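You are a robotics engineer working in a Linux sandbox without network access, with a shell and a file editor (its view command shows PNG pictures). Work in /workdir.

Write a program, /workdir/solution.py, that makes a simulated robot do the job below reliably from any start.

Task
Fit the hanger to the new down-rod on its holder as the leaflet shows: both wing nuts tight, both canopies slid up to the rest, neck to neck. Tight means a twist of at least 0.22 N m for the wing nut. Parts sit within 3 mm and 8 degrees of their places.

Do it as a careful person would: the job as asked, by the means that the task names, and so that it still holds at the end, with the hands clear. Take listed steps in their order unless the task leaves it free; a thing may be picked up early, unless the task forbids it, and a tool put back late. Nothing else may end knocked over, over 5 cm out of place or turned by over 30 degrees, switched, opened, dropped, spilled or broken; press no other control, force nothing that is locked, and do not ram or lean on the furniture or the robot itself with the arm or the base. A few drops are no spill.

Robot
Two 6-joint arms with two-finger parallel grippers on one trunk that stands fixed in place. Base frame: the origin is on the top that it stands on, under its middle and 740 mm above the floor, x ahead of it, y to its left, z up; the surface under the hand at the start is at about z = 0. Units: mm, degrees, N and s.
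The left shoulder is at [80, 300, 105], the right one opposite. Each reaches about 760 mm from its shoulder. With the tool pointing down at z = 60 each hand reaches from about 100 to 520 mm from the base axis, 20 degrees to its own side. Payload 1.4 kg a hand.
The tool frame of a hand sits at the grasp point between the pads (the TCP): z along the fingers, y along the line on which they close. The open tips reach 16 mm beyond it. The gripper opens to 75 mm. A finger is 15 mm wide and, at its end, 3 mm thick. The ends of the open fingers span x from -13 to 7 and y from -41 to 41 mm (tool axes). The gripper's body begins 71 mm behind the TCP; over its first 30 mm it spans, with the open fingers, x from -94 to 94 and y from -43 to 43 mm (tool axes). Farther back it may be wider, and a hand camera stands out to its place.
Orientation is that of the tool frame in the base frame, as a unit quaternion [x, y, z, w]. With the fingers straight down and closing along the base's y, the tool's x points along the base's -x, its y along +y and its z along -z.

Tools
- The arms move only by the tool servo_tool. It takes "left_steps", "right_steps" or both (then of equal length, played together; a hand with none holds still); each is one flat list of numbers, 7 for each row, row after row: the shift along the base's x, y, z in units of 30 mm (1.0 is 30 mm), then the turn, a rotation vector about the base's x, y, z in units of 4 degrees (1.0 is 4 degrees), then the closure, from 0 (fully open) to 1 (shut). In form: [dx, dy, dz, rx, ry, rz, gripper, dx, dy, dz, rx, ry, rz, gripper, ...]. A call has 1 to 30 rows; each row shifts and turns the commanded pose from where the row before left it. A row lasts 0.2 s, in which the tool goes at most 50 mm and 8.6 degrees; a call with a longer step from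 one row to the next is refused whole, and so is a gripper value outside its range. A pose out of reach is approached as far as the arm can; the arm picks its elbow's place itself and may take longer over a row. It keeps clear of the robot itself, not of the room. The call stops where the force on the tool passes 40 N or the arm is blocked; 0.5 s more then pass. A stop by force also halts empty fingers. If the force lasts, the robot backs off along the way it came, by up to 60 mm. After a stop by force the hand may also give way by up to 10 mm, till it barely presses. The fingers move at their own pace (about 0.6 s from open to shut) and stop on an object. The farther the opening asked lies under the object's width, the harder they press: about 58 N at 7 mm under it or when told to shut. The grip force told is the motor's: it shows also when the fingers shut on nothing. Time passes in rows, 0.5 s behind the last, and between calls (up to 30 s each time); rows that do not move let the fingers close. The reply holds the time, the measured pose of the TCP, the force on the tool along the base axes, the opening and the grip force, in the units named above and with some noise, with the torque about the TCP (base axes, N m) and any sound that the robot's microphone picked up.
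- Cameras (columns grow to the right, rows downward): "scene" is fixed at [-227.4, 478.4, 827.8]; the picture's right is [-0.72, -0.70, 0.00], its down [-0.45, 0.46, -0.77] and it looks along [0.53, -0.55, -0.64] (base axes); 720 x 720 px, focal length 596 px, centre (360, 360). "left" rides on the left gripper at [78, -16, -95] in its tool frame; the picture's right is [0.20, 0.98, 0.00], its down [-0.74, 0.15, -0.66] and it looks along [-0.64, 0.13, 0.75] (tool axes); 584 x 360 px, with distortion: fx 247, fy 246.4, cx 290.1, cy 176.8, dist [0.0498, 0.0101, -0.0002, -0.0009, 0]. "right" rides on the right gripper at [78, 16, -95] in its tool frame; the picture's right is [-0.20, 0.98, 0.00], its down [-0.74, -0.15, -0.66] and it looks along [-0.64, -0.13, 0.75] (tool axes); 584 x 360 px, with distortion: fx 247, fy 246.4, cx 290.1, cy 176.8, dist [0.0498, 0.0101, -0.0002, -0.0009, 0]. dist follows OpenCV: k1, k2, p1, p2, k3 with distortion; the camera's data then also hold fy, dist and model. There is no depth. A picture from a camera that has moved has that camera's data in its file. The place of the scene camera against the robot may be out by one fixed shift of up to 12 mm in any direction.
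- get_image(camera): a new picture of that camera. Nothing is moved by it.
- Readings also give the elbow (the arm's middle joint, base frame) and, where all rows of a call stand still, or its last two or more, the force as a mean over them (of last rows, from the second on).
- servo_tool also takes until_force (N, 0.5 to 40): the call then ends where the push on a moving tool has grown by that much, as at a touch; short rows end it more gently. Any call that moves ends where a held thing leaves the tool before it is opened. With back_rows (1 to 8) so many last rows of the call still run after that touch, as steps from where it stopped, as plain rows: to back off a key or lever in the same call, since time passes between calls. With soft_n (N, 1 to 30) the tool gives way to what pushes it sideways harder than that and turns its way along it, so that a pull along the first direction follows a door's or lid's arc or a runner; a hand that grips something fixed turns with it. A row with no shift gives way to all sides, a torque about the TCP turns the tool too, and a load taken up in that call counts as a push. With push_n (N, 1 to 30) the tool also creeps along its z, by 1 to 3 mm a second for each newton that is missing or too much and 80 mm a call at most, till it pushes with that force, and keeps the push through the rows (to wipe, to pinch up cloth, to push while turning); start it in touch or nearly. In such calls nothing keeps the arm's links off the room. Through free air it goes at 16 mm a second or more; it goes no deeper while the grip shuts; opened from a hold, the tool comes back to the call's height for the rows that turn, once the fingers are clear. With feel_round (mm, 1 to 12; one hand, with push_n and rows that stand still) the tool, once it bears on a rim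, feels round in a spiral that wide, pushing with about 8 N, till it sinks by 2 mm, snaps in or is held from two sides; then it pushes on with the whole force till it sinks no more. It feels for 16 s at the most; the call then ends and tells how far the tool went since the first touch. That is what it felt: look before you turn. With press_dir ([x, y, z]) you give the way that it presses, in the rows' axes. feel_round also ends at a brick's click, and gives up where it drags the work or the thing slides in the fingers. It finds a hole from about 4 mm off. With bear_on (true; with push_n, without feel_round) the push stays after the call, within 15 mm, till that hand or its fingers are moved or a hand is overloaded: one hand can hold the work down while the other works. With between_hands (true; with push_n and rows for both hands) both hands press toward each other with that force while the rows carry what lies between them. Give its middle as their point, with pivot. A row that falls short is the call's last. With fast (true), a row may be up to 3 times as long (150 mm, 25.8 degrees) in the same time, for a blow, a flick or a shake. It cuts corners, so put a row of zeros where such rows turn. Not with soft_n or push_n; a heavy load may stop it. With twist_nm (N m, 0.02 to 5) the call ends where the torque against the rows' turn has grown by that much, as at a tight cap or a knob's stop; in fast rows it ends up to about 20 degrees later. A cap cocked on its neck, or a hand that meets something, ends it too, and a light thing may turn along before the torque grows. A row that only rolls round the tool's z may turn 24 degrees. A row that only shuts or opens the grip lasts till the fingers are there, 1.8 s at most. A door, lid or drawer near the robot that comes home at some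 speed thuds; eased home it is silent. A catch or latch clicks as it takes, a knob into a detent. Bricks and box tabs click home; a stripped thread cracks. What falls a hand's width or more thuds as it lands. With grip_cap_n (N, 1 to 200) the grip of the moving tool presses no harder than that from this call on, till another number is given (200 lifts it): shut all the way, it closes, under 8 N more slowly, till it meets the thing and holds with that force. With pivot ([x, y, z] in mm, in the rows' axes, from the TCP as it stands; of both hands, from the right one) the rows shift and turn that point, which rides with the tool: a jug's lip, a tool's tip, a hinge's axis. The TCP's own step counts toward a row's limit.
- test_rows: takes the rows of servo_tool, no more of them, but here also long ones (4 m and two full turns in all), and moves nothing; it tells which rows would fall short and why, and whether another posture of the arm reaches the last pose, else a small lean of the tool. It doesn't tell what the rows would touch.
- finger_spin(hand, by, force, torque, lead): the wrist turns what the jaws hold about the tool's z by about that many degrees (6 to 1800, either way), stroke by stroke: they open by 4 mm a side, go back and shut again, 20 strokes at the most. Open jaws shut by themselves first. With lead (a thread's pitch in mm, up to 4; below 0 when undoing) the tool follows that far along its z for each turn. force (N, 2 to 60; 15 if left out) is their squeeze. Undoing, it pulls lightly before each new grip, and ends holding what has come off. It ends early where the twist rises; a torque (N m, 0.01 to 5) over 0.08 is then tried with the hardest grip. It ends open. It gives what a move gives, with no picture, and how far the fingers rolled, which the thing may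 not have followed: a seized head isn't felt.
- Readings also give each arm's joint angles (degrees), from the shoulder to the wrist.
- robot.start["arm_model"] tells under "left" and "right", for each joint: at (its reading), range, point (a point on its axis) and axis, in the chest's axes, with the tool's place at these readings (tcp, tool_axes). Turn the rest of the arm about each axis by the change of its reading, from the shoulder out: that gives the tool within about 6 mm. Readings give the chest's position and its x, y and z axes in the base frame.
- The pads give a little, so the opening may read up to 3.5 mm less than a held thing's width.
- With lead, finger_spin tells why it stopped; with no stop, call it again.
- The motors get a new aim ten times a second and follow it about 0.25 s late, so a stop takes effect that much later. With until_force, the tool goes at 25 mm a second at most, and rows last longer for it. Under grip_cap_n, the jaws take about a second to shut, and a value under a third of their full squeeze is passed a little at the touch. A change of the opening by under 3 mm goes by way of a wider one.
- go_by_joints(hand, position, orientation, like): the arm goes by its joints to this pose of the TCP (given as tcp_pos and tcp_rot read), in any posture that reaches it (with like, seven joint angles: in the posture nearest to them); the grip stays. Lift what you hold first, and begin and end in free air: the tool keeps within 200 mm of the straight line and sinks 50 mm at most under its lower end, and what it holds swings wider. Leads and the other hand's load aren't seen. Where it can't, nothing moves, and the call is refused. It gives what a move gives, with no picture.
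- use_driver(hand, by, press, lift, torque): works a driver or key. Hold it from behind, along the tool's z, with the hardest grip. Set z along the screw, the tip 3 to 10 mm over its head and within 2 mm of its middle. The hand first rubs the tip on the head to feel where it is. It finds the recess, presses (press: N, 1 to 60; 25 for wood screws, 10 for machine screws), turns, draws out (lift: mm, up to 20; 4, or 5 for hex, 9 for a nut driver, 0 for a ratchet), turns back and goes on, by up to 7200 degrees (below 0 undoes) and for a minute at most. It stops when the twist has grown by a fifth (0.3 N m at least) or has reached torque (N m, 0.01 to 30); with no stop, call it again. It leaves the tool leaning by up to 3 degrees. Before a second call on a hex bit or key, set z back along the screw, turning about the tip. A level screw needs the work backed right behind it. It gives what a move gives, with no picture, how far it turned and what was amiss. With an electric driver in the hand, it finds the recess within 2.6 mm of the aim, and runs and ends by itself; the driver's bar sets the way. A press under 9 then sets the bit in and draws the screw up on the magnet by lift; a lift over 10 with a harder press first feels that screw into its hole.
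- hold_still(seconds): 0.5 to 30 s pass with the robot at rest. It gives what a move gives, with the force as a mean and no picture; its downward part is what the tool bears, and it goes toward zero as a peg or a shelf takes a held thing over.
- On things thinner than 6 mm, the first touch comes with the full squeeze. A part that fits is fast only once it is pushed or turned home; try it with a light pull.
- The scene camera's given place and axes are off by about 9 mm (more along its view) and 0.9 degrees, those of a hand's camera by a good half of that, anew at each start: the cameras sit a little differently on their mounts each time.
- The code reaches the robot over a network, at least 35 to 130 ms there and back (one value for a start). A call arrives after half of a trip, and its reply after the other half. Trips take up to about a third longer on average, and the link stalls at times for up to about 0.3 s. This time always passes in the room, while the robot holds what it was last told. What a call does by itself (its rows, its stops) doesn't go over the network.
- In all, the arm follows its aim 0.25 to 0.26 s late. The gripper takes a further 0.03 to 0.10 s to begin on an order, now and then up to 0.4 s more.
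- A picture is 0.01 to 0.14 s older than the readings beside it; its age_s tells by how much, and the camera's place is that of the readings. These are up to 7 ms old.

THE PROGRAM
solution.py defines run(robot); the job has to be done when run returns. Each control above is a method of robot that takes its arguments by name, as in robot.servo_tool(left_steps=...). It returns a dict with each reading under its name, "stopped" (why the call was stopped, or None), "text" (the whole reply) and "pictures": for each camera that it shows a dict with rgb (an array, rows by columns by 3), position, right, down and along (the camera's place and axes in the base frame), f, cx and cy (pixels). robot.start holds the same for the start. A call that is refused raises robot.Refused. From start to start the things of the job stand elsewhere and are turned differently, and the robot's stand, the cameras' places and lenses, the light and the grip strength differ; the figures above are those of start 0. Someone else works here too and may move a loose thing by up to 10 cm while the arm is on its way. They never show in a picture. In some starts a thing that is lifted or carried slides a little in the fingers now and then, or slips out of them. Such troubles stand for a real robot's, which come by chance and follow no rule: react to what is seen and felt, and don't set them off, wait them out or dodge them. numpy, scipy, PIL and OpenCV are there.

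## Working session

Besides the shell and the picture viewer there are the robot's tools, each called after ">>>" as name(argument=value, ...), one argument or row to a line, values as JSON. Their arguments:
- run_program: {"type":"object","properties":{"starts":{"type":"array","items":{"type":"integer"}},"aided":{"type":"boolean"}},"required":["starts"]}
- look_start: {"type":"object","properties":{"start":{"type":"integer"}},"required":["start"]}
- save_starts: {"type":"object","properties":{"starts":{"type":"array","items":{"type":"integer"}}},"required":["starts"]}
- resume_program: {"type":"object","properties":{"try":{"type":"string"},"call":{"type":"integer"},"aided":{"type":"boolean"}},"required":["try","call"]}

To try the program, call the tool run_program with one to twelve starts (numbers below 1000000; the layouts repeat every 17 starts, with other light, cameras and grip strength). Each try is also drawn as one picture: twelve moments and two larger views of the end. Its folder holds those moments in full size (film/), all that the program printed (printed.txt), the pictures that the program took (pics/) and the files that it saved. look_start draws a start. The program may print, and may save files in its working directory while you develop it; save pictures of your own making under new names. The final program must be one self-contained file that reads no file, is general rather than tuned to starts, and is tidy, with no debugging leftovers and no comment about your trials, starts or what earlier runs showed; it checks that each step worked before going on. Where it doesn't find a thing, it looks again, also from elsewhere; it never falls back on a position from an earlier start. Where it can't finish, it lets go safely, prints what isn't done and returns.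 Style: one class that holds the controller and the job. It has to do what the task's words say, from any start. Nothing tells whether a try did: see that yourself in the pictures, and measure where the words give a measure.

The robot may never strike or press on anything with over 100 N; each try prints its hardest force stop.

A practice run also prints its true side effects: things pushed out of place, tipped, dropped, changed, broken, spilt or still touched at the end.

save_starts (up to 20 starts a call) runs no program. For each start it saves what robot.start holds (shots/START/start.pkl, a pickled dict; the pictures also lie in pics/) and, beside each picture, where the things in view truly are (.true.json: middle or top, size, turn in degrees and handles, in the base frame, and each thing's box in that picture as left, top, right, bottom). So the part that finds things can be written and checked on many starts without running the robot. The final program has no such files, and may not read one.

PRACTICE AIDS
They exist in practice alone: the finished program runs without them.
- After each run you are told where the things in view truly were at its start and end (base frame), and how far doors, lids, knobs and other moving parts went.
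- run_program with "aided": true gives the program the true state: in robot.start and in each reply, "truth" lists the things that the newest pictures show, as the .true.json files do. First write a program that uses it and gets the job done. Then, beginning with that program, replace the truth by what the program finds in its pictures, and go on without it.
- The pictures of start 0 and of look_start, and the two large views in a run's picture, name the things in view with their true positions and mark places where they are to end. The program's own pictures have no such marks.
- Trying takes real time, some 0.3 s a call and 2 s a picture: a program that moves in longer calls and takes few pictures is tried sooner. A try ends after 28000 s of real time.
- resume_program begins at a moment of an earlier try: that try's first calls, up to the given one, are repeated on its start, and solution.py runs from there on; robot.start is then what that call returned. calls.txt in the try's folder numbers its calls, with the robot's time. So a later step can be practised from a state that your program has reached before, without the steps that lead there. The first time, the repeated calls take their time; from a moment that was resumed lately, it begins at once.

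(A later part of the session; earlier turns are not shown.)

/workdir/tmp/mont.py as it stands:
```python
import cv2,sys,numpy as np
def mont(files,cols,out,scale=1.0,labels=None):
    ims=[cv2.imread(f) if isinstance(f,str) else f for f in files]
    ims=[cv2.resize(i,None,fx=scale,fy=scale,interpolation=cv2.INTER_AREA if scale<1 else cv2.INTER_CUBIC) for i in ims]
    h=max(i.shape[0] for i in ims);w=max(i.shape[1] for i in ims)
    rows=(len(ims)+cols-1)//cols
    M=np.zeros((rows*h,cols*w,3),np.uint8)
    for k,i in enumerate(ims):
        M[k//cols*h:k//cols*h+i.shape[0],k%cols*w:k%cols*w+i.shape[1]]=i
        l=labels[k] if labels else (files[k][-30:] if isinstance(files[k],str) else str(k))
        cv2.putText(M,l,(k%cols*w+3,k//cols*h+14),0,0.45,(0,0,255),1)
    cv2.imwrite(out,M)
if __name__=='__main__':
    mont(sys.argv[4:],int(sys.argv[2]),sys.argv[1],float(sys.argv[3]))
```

View /workdir/runs/003_start0/film.png

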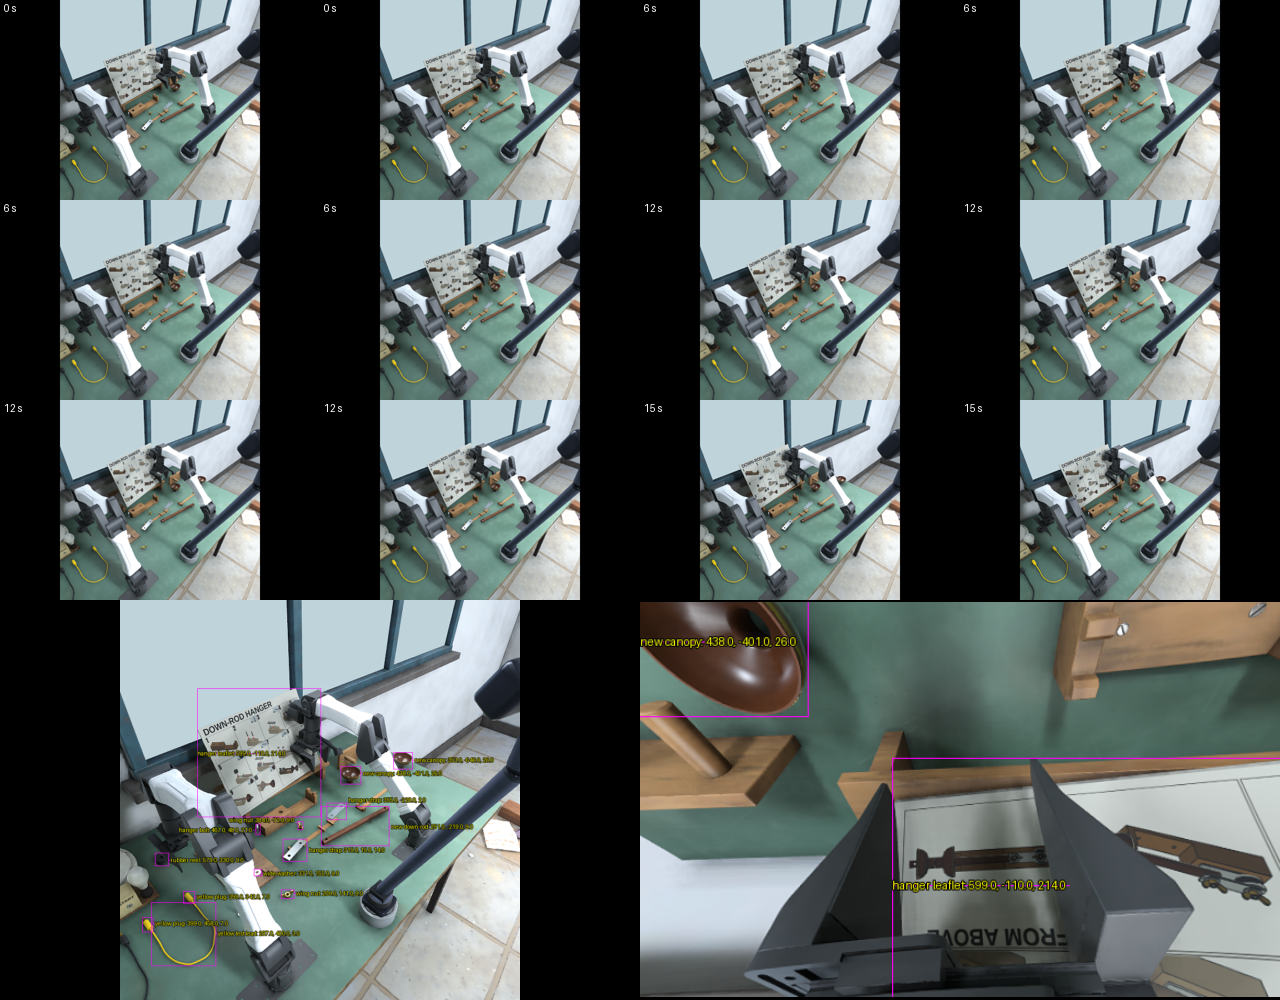

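```bash
cd /workdir
cat > kin.py <<'E'
import numpy as np
from scipy.spatial.transform import Rotation as Rot
DOWN=Rot.from_quat([0,1,0,0]).as_matrix()
def rx(a): return Rot.from_euler('x',a,degrees=True).as_matrix()
def ry(a): return Rot.from_euler('y',a,degrees=True).as_matrix()
def rz(a): return Rot.from_euler('z',a,degrees=True).as_matrix()
BASE={'left':np.array([60.,300,105]),'right':np.array([60.,-300,105])}
LO=np.array([-148,-88,2,-88,2,-118.]);HI=np.array([173,118,175,88,178,118.])
def ik(h,p,R):
    """angles in the right arm's sign convention; None if too far"""
    w=np.asarray(p)-R@np.array([44.,0,166.7])-BASE[h]
    a=np.arctan2(w[1],w[0])
    L=rz(-np.degrees(a))@R
    z=L[:,2]
    pitch=np.arctan2(z[0],z[2])%(2*np.pi)
    side=np.degrees(np.arcsin(np.clip(z[1],-1,1)))
    r=np.hypot(w[0],w[1])-20-73.6*np.sin(pitch); hh=w[2]-73.6*np.cos(pitch)
    d=np.hypot(r,hh); l1,l2=264.,252.24
    c=(d*d-l1*l1-l2*l2)/(2*l1*l2)
    if abs(c)>1: return None
    e=np.arccos(c)
    q2=np.degrees(np.arctan2(r,hh)-np.arctan2(l2*np.sin(e),l1+l2*np.cos(e)))
    q3=np.degrees(e)+13.76
    q4=np.degrees(pitch)-q2-q3
    M=(ry(np.degrees(pitch))@rx(-side)).T@L
    q6=np.degrees(np.arctan2(M[1,0],M[0,0]))
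    return np.array([np.degrees(a),q2,q3,q4,90-side,q6])
def margin(h,p,R):
    q=ik(h,p,R)
    if q is None: return -99
    return min((q-LO).min(),(HI-q).min(),q[2]-13.76-5)
if __name__=='__main__':
    import pickle
    for s in (0,1,3):
        d=pickle.load(open(f'shots/{s}/start.pkl','rb'))
        for h in BASE:
            print(h,ik(h,d[h+'_tcp_pos'],Rot.from_quat(d[h+'_tcp_rot']).as_matrix()).round(1),d[h+'_joint angles'])
    for tilt in (-30,-15,0,15,30,45,60,90):
        print('tilt',tilt)
        for z in (10,50,100,150,200,250,300):
            ok=[r for r in range(0,800,5) if margin('right',[60+r,-300,z],ry(-tilt)@DOWN)>2]
            print('   z',z,(ok[0],ok[-1]) if ok else None,end='')
        print()
E
python3 kin.py
```

```text
left [-0.3 24.8 73.1 81.6 90.5 -0.8] [0.3, 24.7, 0.0, 73.2, 81.6, 89.5, 0.8]
right [ 0.2 24.7 73.  82.  89.5  0.7] [0.2, 24.8, 0.0, 72.9, 81.9, 89.6, 0.7]
left [53.9 23.3 81.2 75.8 89.6 53.4] [-53.9, 23.3, 0.0, 81.2, 75.8, 90.3, -53.4]
right [ 0.2 24.8 72.8 81.9 89.5  0.7] [0.2, 24.9, 0.0, 72.8, 82.0, 89.6, 0.8]
left [49.7  3.5 99.9 77.2 89.8 49.1] [-49.7, 3.4, 0.0, 100.0, 77.2, 90.3, -49.1]
right [ 0.2 24.9 72.7 82.  89.5  0.8] [0.2, 24.9, 0.0, 72.8, 82.0, 89.6, 0.8]
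tilt -30
   z 10 (0, 290)   z 50 (0, 245)   z 100 None   z 150 None   z 200 None   z 250 None   z 300 None
tilt -15
   z 10 (0, 380)   z 50 (0, 350)   z 100 (55, 275)   z 150 None   z 200 None   z 250 None   z 300 None
tilt 0
   z 10 (0, 465)   z 50 (5, 445)   z 100 (45, 405)   z 150 (125, 325)   z 200 None   z 250 None   z 300 None
tilt 15
   z 10 (10, 530)   z 50 (20, 515)   z 100 (45, 495)   z 150 (80, 455)   z 200 (145, 390)   z 250 None   z 300 None
tilt 30
   z 10 (65, 595)   z 50 (50, 585)   z 100 (50, 565)   z 150 (60, 535)   z 200 (90, 500)   z 250 (145, 450)   z 300 (290, 305)
tilt 45
   z 10 (135, 660)   z 50 (115, 650)   z 100 (90, 635)   z 150 (90, 610)   z 200 (90, 580)   z 250 (90, 540)   z 300 (125, 485)
tilt 60
   z 10 (280, 715)   z 50 (185, 710)   z 100 (160, 695)   z 150 (125, 675)   z 200 (125, 650)   z 250 (125, 620)   z 300 (125, 580)
tilt 90
   z 10 (525, 770)   z 50 (470, 775)   z 100 (350, 770)   z 150 (290, 765)   z 200 (220, 755)   z 250 (185, 735)   z 300 (170, 715)
```

```bash
cd /workdir; cat > dev.py <<'E'
import numpy as np, time, pickle, cv2
from kin import *
class Dev:
    def __init__(s,robot):
        s.robot=robot; s.r=robot.start; s.cmd={h:s.pose(h) for h in BASE}; s.g={h:0. for h in BASE}; s.n=0; s.log=[]
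    def pose(s,h): return np.array(s.r[h+'_tcp_pos']),Rot.from_quat(s.r[h+'_tcp_rot']).as_matrix()
    def move(s,h,p=None,R=None,g=None,v=30,w=7,still=0,quiet=False,**kw):
        p0,R0=s.cmd[h]
        p=p0 if p is None else np.array(p,float); R=R0 if R is None else R
        if g is not None: s.g[h]=g
        d=p-p0; wv=np.degrees(Rot.from_matrix(R@R0.T).as_rotvec())
        n=int(max(1,np.ceil(np.linalg.norm(d)/v),np.ceil(np.linalg.norm(wv)/w)))
        for k in range(1,n+1):
            m=margin(h,p0+d*k/n,Rot.from_rotvec(np.radians(wv*k/n)).as_matrix()@R0)
            if m<0: print('UNREACHABLE',h,p,k,n,m); return None
        rows=[list(d/n/30)+list(wv/n/4)+[s.g[h]]]*n+[[0]*6+[s.g[h]]]*still
        s.cmd[h]=(p,R)
        for i in range(0,len(rows),30):
            s.r=s.robot.servo_tool(**{h+'_steps':[float(x) for r in rows[i:i+30] for x in r]},**kw)
            if s.r['stopped']:
                s.cmd[h]=s.pose(h); break
        q,Q=s.pose(h)
        if not quiet: print(h,'to',p.round(1),'err',(q-p).round(1),np.degrees(Rot.from_matrix(Q@R.T).as_rotvec()).round(1),'F',s.r[h+'_contact_force'],'w',s.r[h+'_gripper_width'],s.r['stopped'] or '')
        return s.r
    def shot(s,c,name=None):
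        r=s.robot.get_image(camera=c); p=r['pictures'][c]
        d=dict(p); d['state']={k:v for k,v in s.r.items() if k not in('pictures','truth','text')}; d['truth']=r.get('truth'); d['cam']=c; d['cmd']=dict(s.cmd)
        pickle.dump(d,open(f'{name or "s%03d"%s.n}.pkl','wb')); cv2.imwrite(f'{name or "s%03d"%s.n}.png',p['rgb'][...,::-1]); s.n+=1
        return d
E
cat > solution.py <<'E'
import sys; sys.path.insert(0,'/workdir')
from dev import *
def run(robot):
    D=Dev(robot); h='right'
    c=np.array([606,-150,214.]); up=np.array([165,0,279.]);up/=np.linalg.norm(up); n=np.array([-up[2],0,up[0]])
    R=ry(-60)@DOWN
    D.move(h,[400,-297,150],ry(-20)@DOWN)
    D.move(h,[430,-297,230],R)
    p=c+n*170+up*10; D.move(h,p,R); D.shot(h)
    for v in (75,-15,-105):
        for y in (-305,-202,-98,5)[::(1 if v!=-15 else -1)]:
            p=c+up*(v+35)+np.array([0,y+150,0])+n*36
            D.move(h,p,R); D.shot(h)
    D.move(h,c+n*170,R)
E
```

```text
(no output)
```

>>> run_program(
  starts=[0],
)

```text
start 0: the program ran to its end; ended at 20 s after 24 calls; force stops 0; side effects: none; picture: runs/004_start0/film.png
truly, at the start (base frame, mm): hanger bolt middle [467.0, 48.0, 21.0], turned 70.0 degrees; hanger strap middle [315.0, 15.0, 14.0], turned -77.0 degrees; new down-rod middle [251.0, -219.0, 9.0], turned 81.0 degrees; brass bush middle [555.0, 98.0, 9.0], turned 55.0 degrees; rubber reel middle [579.0, 330.0, 9.0], turned -83.0 degrees; hanger strap middle [355.0, -228.0, 2.0], turned -81.0 degrees; wide washer middle [428.0, 187.0, 9.0], turned -98.0 degrees; wide washer middle [331.0, 155.0, 9.0], turned -66.0 degrees; new canopy middle [438.0, -401.0, 26.0], turned 11.0 degrees; wing nut middle [209.0, 141.0, 9.0], turned -107.0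 degrees; wing nut middle [384.0, -72.0, 9.0], turned 161.0 degrees; yellow plug middle [399.0, 342.0, 7.0], turned -90.0 degrees; yellow test lead middle [287.0, 400.0, 3.0]; yellow plug middle [399.0, 458.0, 7.0], turned -90.0 degrees; hanger leaflet middle [606.0, -150.0, 214.0], turned -90.0 degrees; black plug middle [399.0, 517.0, 7.0], turned -90.0 degrees
truly, at the end (base frame, mm): hanger bolt middle [467.0, 48.0, 21.0], turned 70.0 degrees; hanger strap middle [315.0, 15.0, 14.0], turned -77.0 degrees; new down-rod middle [251.0, -219.0, 9.0], turned 81.0 degrees; brass bush middle [555.0, 98.0, 9.0], turned 55.0 degrees; rubber reel middle [579.0, 330.0, 9.0], turned -83.0 degrees; hanger strap middle [355.0, -228.0, 2.0], turned -81.0 degrees; wide washer middle [428.0, 187.0, 9.0], turned -98.0 degrees; wide washer middle [331.0, 155.0, 9.0], turned -66.0 degrees; new canopy middle [353.0, -646.0, 26.0], turned 138.0 degrees; new canopy middle [438.0, -401.0, 26.0], turned 11.0 degrees; wing nut middle [209.0, 141.0, 9.0], turned -107.0 degrees; wing nut middle [384.0, -72.0, 9.0], turned 161.0 degrees; yellow plug middle [399.0, 342.0, 7.0], turned -90.0 degrees; hanger leaflet middle [610.0, -220.0, 214.0], turned -91.0 degrees; yellow test lead middle [287.0, 400.0, 3.0]; yellow plug middle [399.0, 458.0, 7.0], turned -90.0 degrees
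right to [ 400. -297.  150.] err [-2.6  1.1 -0.9] [ 0.2  0.8 -0.1] F [4.7, -0.7, 1.7] w 75.1 
right to [ 430. -297.  230.] err [-5.   0.8 -5.8] [0.5 2.3 0.1] F [3.3, 0.0, 2.6] w 75.1 
right to [ 464.8 -150.   309.1] err [2.4 3.1 4. ] [ 0.6 -1.1  1.4] F [-2.3, -1.9, -3.3] w 75.1 
UNREACHABLE right [ 631.00780074 -305.          327.00712324] 8 8 -99
UNREACHABLE right [ 631.00780074 -202.          327.00712324] 5 6 -1.1276324399506077
UNREACHABLE right [631.00780074 -98.         327.00712324] 4 6 -2.385716651578507
UNREACHABLE right [631.00780074   5.         327.00712324] 5 8 -99
UNREACHABLE right [585.19410213   5.         249.54032377] 7 7 -99
right to [585.2 -98.  249.5] err [-5.1 -4.5  3. ] [-0.6  0.7 -0.2] F [-13.0, -4.4, 2.5] w 74.9 
right to [ 585.2 -202.   249.5] err [-6.1 14.7  3.9] [2.9 0.5 1.8] F [-7.3, 6.3, 10.1] w 74.4 
right to [ 585.2 -305.   249.5] err [-7.8 33.   6.2] [6.8 0.8 5.6] F [-4.3, 8.9, 5.9] w 74.0 
right to [ 539.4 -305.   172.1] err [-3.4  1.1 -7.1] [0.  2.  0.7] F [5.4, -0.4, 0.7] w 75.1 
right to [ 539.4 -202.   172.1] err [-0.1  2.3  2.5] [ 0.1 -0.5  1.5] F [-5.5, -1.3, -1.7] w 75.1 
right to [539.4 -98.  172.1] err [1.1 2.7 3.4] [ 0.4 -0.6  1.4] F [-4.2, -3.0, -0.8] w 75.1 
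right to [539.4   5.  172.1] err [1.  1.4 3.3] [ 0.5 -0.6  1.1] F [-4.3, -4.3, -2.8] w 75.1 
right to [ 459.7 -150.   300.5] err [3.7 0.2 2.2] [ 0.7 -1.  -0.9] F [-0.4, 0.3, -3.0] w 75.1
```

```bash
cd /workdir/runs/004_start0; ls; python3 - <<'E'
import sys; sys.path.insert(0,'/workdir/tmp')
from mont import *
import glob
fs=sorted(glob.glob('s0*.png'))
ims=[cv2.imread(f)[::-1,::-1].copy() for f in fs]
mont([ims[i] for i in (0,6,7,8,9,10,11,12)],2,'/workdir/tmp/a.png',1.3)
E
```

```text
calls.txt
film
film.png
pics
printed.txt
s000.pkl
s000.png
s001.pkl
s001.png
s002.pkl
s002.png
s003.pkl
s003.png
s004.pkl
s004.png
s005.pkl
s005.png
s006.pkl
s006.png
s007.pkl
s007.png
s008.pkl
s008.png
s009.pkl
s009.png
s010.pkl
s010.png
s011.pkl
s011.png
s012.pkl
s012.png
solution.py
```

View /workdir/tmp/a.png

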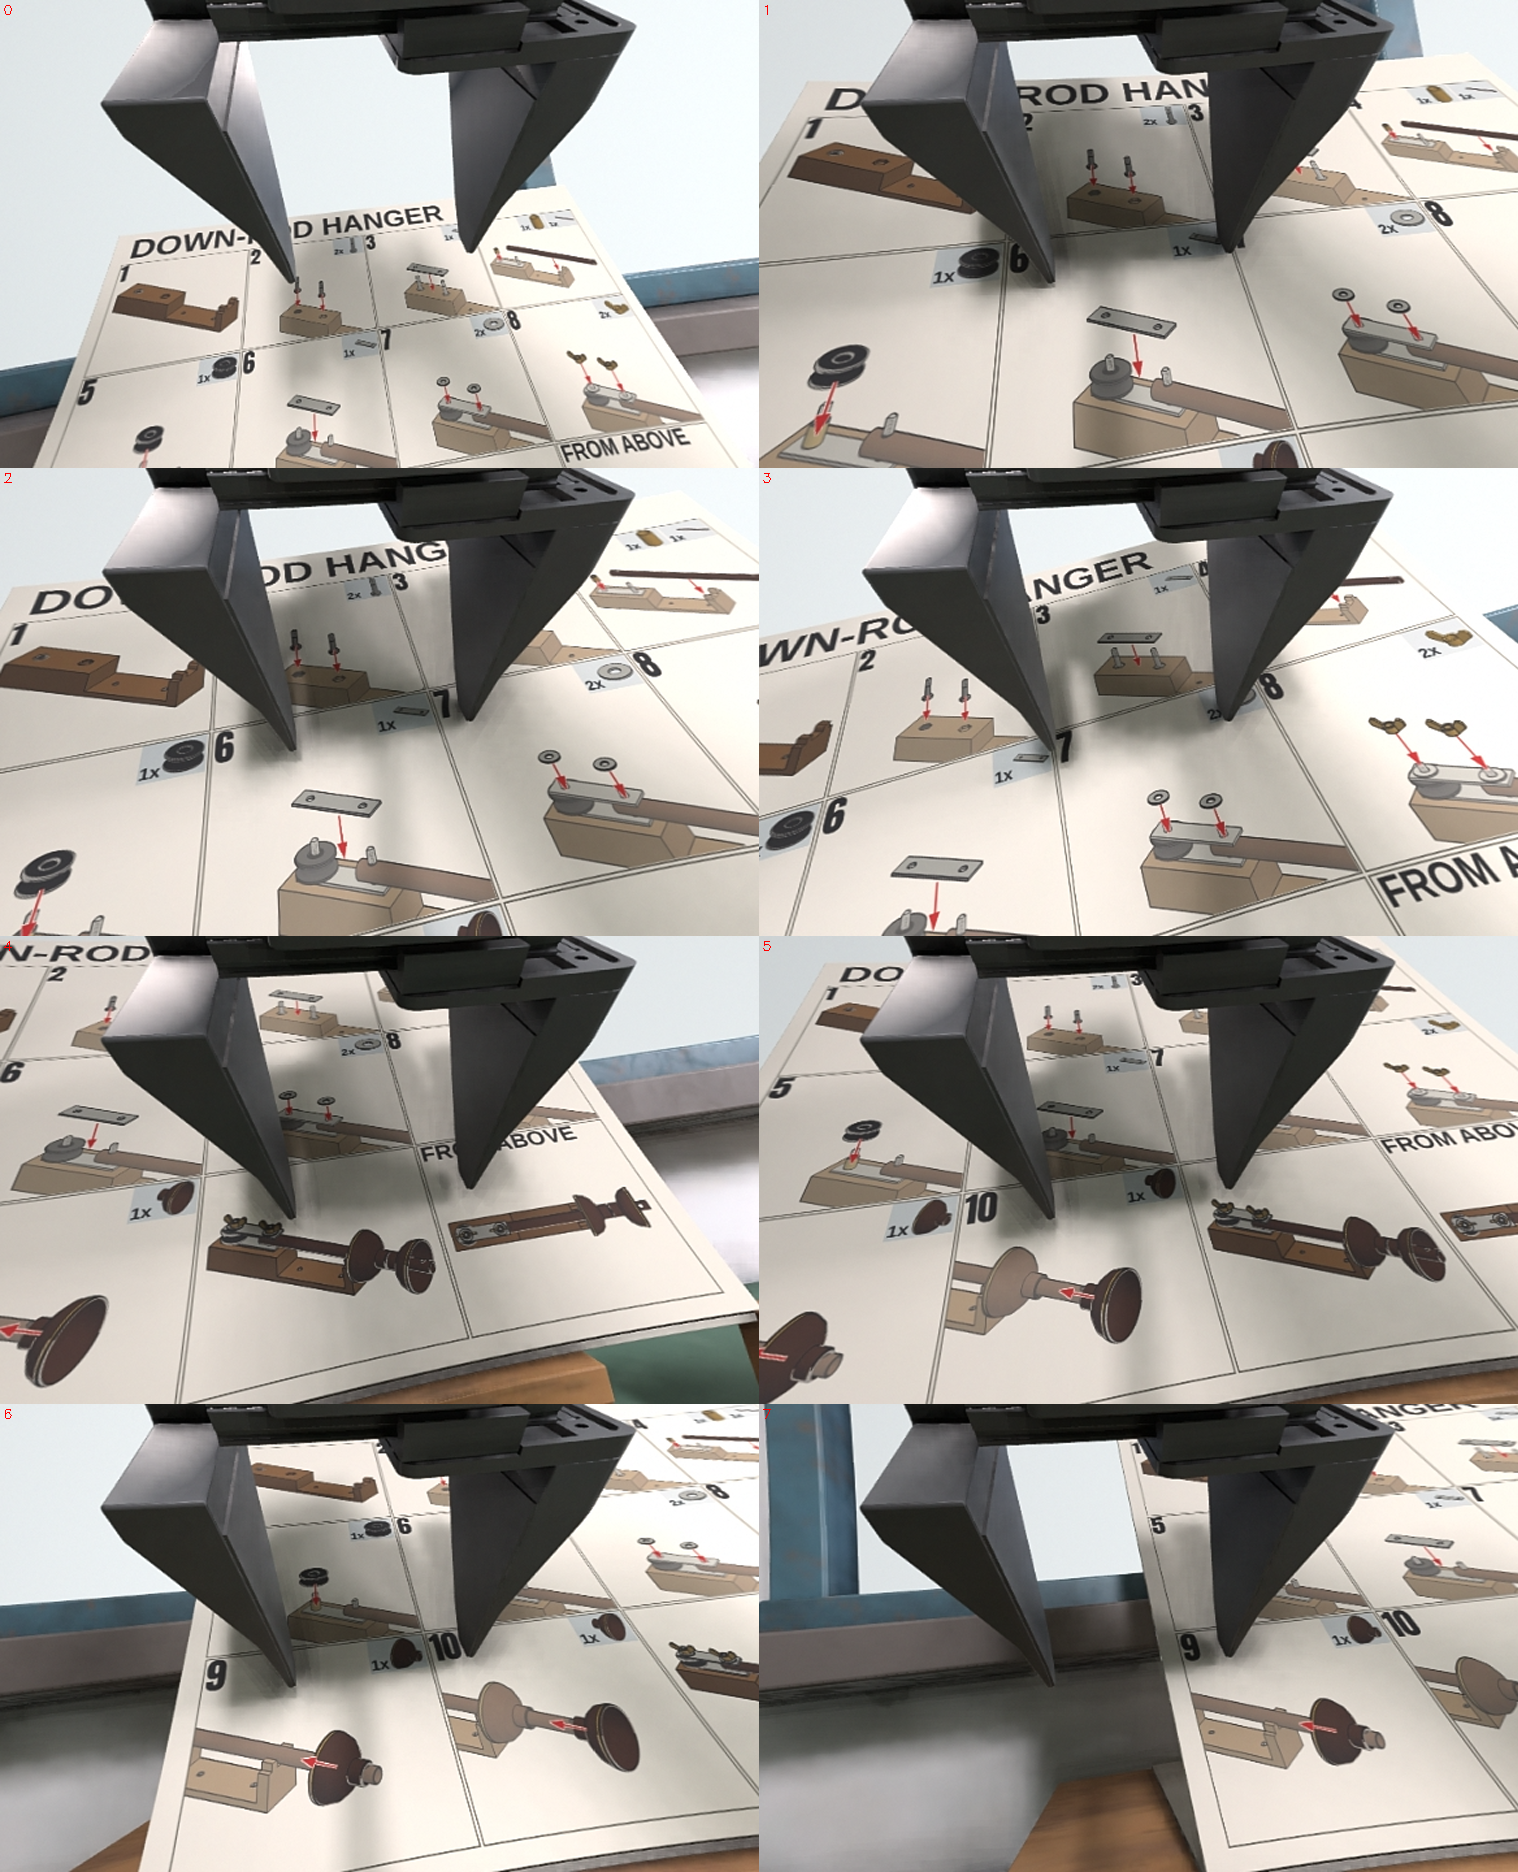

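```bash
cd /workdir
cat > vis.py <<'E'
import numpy as np,cv2,json,pickle
def proj(p,X):
    X=np.asarray(X,float); d=X-np.asarray(p['position'])
    z=d@np.asarray(p['along']); x=d@np.asarray(p['right'])/z; y=d@np.asarray(p['down'])/z
    if p.get('dist') is not None:
        k1,k2,p1,p2,k3=p['dist']; r2=x*x+y*y; k=1+k1*r2+k2*r2*r2
        x,y=x*k+2*p1*x*y+p2*(r2+2*x*x),y*k+p1*(r2+2*y*y)+2*p2*x*y
    u=np.stack([p['cx']+p['f']*x,p['cy']+p.get('fy',p['f'])*y],-1)
    u[z<=0]=-1e4
    return u
def top(p,x0,x1,y0,y1,z=0,s=1.):
    xs=np.arange(x1,x0,-1/s); ys=np.arange(y1,y0,-1/s)
    X,Y=np.meshgrid(xs,ys,indexing='ij')
    u=proj(p,np.stack([X,Y,np.full_like(X,z)],-1)).astype(np.float32)
    return cv2.remap(p['rgb'][...,::-1],u[...,0],u[...,1],cv2.INTER_CUBIC)
E
python3 - <<'E'
import sys; sys.path.insert(0,'/workdir/tmp')
from mont import *
from vis import *
ims=[]
for s in range(17):
    d=pickle.load(open(f'shots/{s}/start.pkl','rb'))
    im=top(d['pictures']['scene'],-50,720,-850,750,0,0.4)
    for y in (300,-300):
        for r in (0,470): cv2.circle(im,(int((750-y)*.4),int((720-60)*.4)),max(2,int(r*.4)),(0,255,255),1)
    ims.append(im)
mont(ims,3,'tmp/a.png',1)
a=cv2.imread('runs/004_start0/s007.png')[::-1,::-1]; b=cv2.imread('runs/004_start0/s009.png')[::-1,::-1]
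mont([a[20:150,430:584],b[190:300,150:330],b[170:280,330:520]],3,'tmp/b.png',3.2)
E
```

```text
(no output)
```

View /workdir/tmp/a.png

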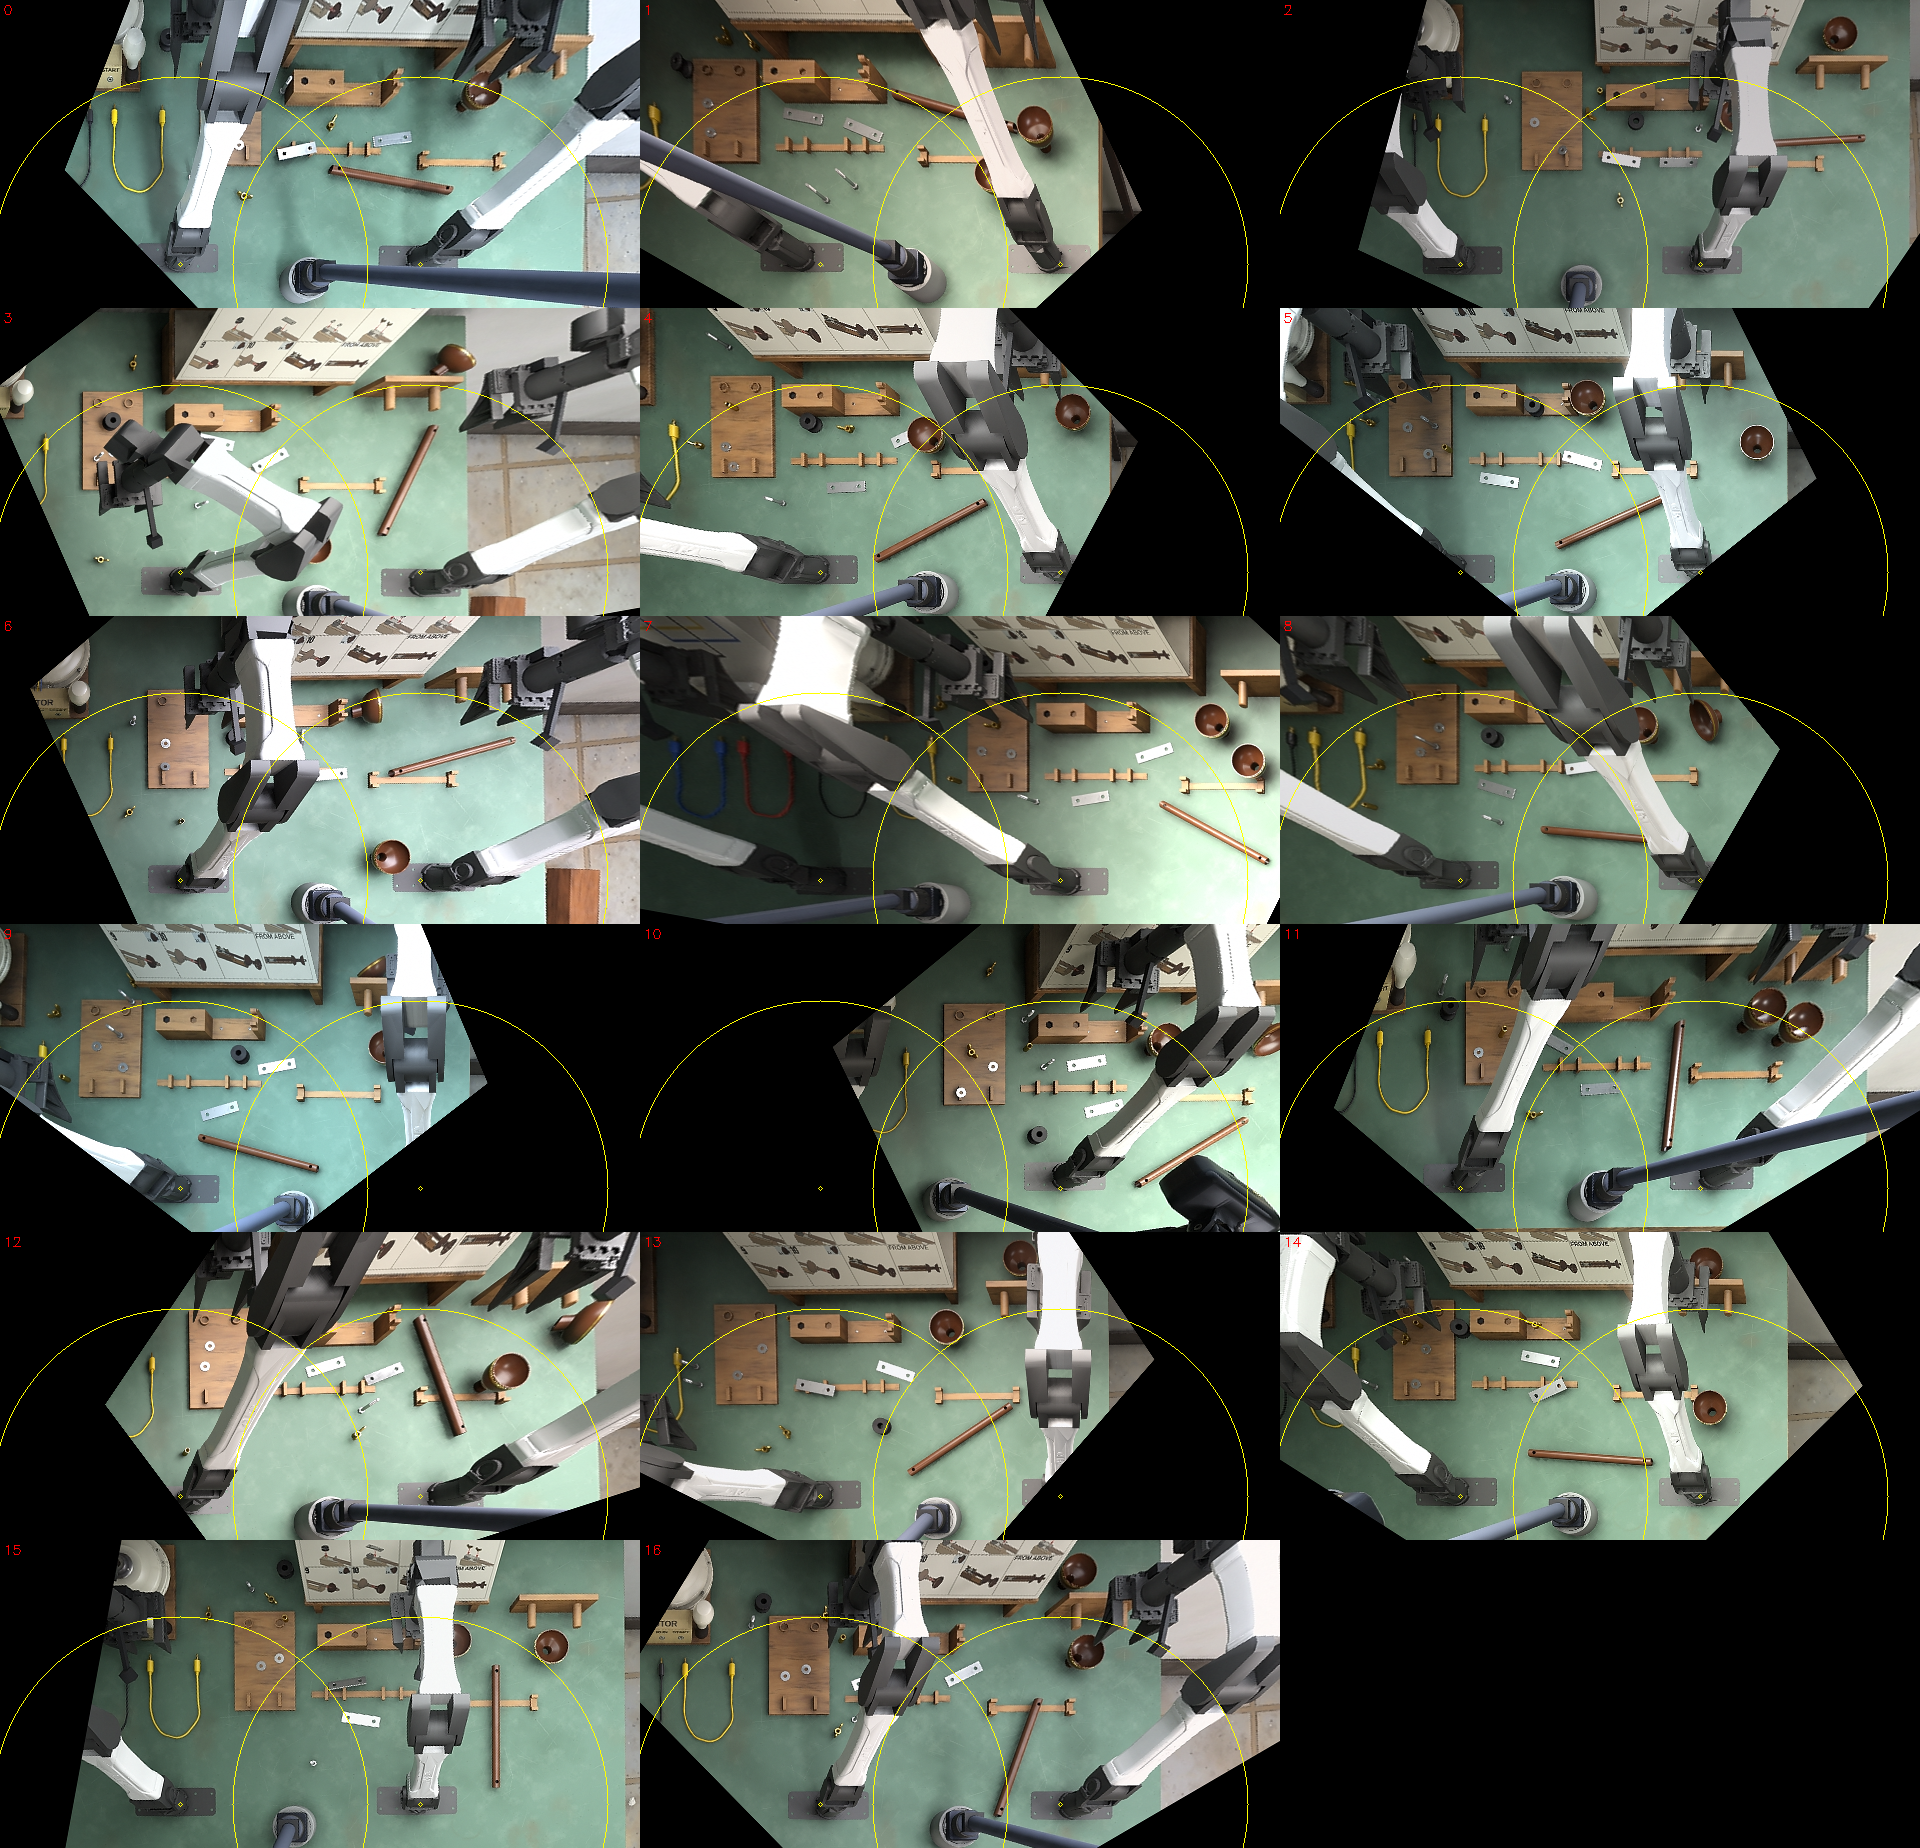

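View /workdir/tmp/b.png

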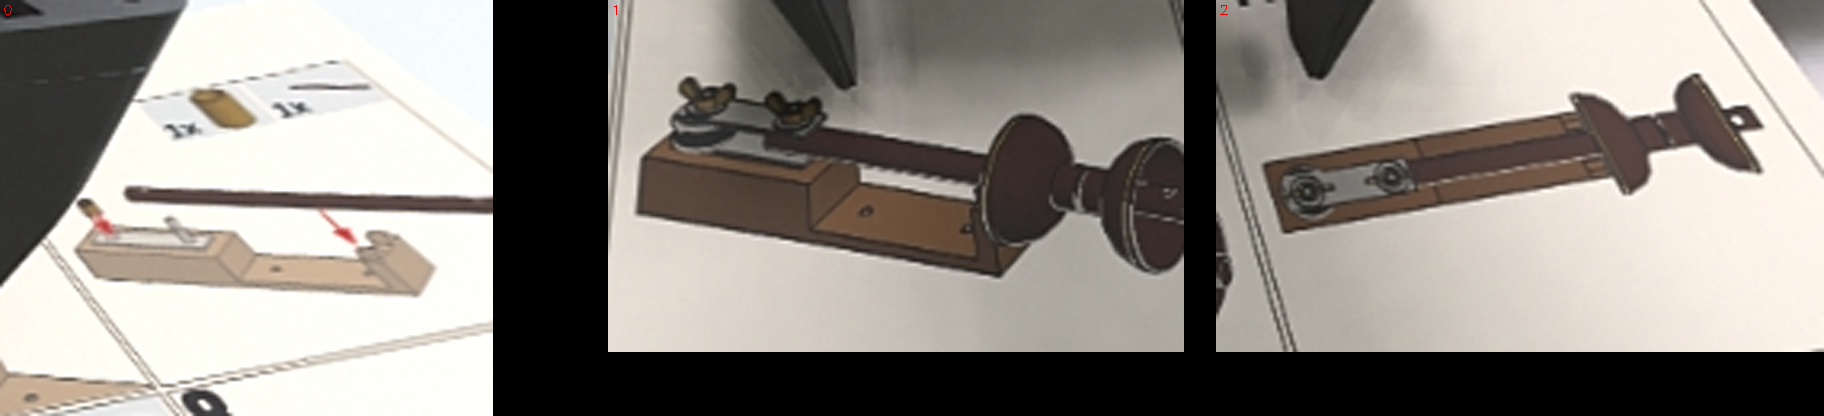

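```bash
cd /workdir; cat > solution.py <<'E'
import sys; sys.path.insert(0,'/workdir')
from dev import *
def run(robot):
    D=Dev(robot); rng=np.random.default_rng(1)
    t0=time.time(); print('t0',t0)
    D.shot('scene')
    def go(h,p,yaw,tilt,side=0):
        b=np.degrees(np.arctan2(p[1]-BASE[h][1],p[0]-60))
        R=rz(b)@ry(-tilt)@rx(side)@rz(yaw)@DOWN
        if margin(h,p,R)<3: return False
        if D.move(h,p,R,quiet=True) is None: return False
        D.shot(h); return True
    go('left',[250,450,130],0,5)
    n=0
    while n<45:
        p=np.array([rng.uniform(260,420),rng.uniform(130,480),rng.uniform(95,170)])
        n+=go('left',p,rng.uniform(-60,60),rng.uniform(0,25),rng.uniform(-8,8))
    for p in ([430,340,95],[430,280,90],[420,200,90],[420,130,95],[350,300,60],[350,490,50],[340,580,75],[220,380,55],[230,150,55]): go('left',[p[0],p[1],120],0,5) if p[2]<80 else 0; go('left',p,0,0); 
    go('left',[230,150,120],0,5); go('left',[250,450,130],0,5)
    n=0
    while n<20:
        p=np.array([rng.uniform(260,400),rng.uniform(-200,120),rng.uniform(110,170)])
        n+=go('right',p,rng.uniform(-60,60),rng.uniform(0,25),rng.uniform(-8,8))
    D.shot('scene')
    print('t1',time.time()-t0)
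E
```

```text
(no output)
```

>>> run_program(
  starts=[13,30],
)

```text
start 13: the program ran to its end; ended at 191 s after 166 calls; force stops 0; side effects: none; picture: runs/005_start13/film.png
truly, at the start (base frame, mm): hanger bolt middle [335.0, 592.0, 21.0], turned -154.0 degrees; hanger bolt middle [379.0, 600.0, 21.0], turned 4.0 degrees; hanger strap middle [322.0, 300.0, 14.0], turned -102.0 degrees; new down-rod middle [193.0, -51.0, 9.0], turned -57.0 degrees; rubber reel middle [226.0, 141.0, 9.0], turned 158.0 degrees; hanger strap middle [363.0, 108.0, 2.0], turned -110.0 degrees; wide washer middle [355.0, 493.0, 9.0], turned -122.0 degrees; wide washer middle [420.0, 432.0, 9.0], turned -58.0 degrees; new canopy middle [449.0, -34.0, 26.0], turned 78.0 degrees; new canopy middle [607.0, -209.0, 26.0], turned -9.0 degrees; wing nut middle [214.0, 378.0, 9.0], turned -146.0 degrees; wing nut middle [174.0, 432.0, 9.0], turned -78.0 degrees; yellow test lead middle [287.0, 700.0, 3.0]; yellow plug middle [399.0, 642.0, 7.0], turned -90.0 degrees; yellow plug middle [399.0, 758.0, 7.0], turned -90.0 degrees; black plug middle [399.0, 817.0, 7.0], turned -90.0 degrees
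truly, at the end (base frame, mm): hanger bolt middle [335.0, 592.0, 21.0], turned -154.0 degrees; hanger bolt middle [379.0, 600.0, 21.0], turned 4.0 degrees; hanger strap middle [322.0, 300.0, 14.0], turned -102.0 degrees; new down-rod middle [193.0, -51.0, 9.0], turned -57.0 degrees; brass bush middle [489.0, 358.0, 9.0], turned -92.0 degrees; rubber reel middle [226.0, 141.0, 9.0], turned 158.0 degrees; hanger strap middle [363.0, 108.0, 2.0], turned -110.0 degrees; wide washer middle [355.0, 493.0, 9.0], turned -122.0 degrees; wide washer middle [420.0, 432.0, 9.0], turned -58.0 degrees; new canopy middle [449.0, -34.0, 26.0], turned 78.0 degrees; new canopy middle [607.0, -209.0, 26.0], turned -9.0 degrees; wing nut middle [214.0, 378.0, 9.0], turned -146.0 degrees; wing nut middle [174.0, 432.0, 9.0], turned -78.0 degrees; yellow plug middle [399.0, 642.0, 7.0], turned -90.0 degrees; yellow test lead middle [287.0, 700.0, 3.0]; hanger leaflet middle [606.0, 150.0, 214.0], turned -90.0 degrees
t0 1797876593.4913065
t1 198.40841054916382

start 30: the program ran to its end; ended at 199 s after 166 calls; force stops 0; side effects: none; picture: runs/005_start30/film.png
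truly, at the start (base frame, mm): hanger bolt middle [335.0, 592.0, 21.0], turned -154.0 degrees; hanger bolt middle [379.0, 600.0, 21.0], turned 4.0 degrees; hanger strap middle [322.0, 300.0, 14.0], turned -102.0 degrees; new down-rod middle [193.0, -51.0, 9.0], turned -57.0 degrees; rubber reel middle [226.0, 141.0, 9.0], turned 158.0 degrees; hanger strap middle [363.0, 108.0, 2.0], turned -110.0 degrees; wide washer middle [355.0, 493.0, 9.0], turned -122.0 degrees; wide washer middle [420.0, 432.0, 9.0], turned -58.0 degrees; new canopy middle [449.0, -34.0, 26.0], turned 78.0 degrees; new canopy middle [607.0, -209.0, 26.0], turned -9.0 degrees; wing nut middle [214.0, 378.0, 9.0], turned -146.0 degrees; wing nut middle [174.0, 432.0, 9.0], turned -78.0 degrees; yellow test lead middle [287.0, 700.0, 3.0]; yellow plug middle [399.0, 642.0, 7.0], turned -90.0 degrees; yellow plug middle [399.0, 758.0, 7.0], turned -90.0 degrees; black plug middle [399.0, 817.0, 7.0], turned -90.0 degrees
truly, at the end (base frame, mm): hanger bolt middle [335.0, 592.0, 21.0], turned -154.0 degrees; hanger bolt middle [379.0, 600.0, 21.0], turned 4.0 degrees; hanger strap middle [322.0, 300.0, 14.0], turned -102.0 degrees; new down-rod middle [193.0, -51.0, 9.0], turned -57.0 degrees; brass bush middle [489.0, 358.0, 9.0], turned -92.0 degrees; rubber reel middle [226.0, 141.0, 9.0], turned 158.0 degrees; hanger strap middle [363.0, 108.0, 2.0], turned -110.0 degrees; wide washer middle [355.0, 493.0, 9.0], turned -122.0 degrees; wide washer middle [420.0, 432.0, 9.0], turned -58.0 degrees; new canopy middle [449.0, -34.0, 26.0], turned 78.0 degrees; new canopy middle [607.0, -209.0, 26.0], turned -9.0 degrees; wing nut middle [214.0, 378.0, 9.0], turned -146.0 degrees; wing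 nut middle [174.0, 432.0, 9.0], turned -78.0 degrees; yellow plug middle [399.0, 642.0, 7.0], turned -90.0 degrees; yellow test lead middle [287.0, 700.0, 3.0]; hanger leaflet middle [606.0, 150.0, 214.0], turned -90.0 degrees
t0 1797876593.401199
t1 199.38877153396606
```

```bash
ls /workdir/runs
```

```text
002_start1
003_start0
004_start0
005_start13
005_start30
```

```bash
cd /workdir; ls runs/005_start13/*.pkl | wc -l; python3 tmp/mont.py tmp/a.png 3 1.1 runs/005_start13/s0{47,48,49,50,52,54,56,58,60}.png
```

```text
84
```

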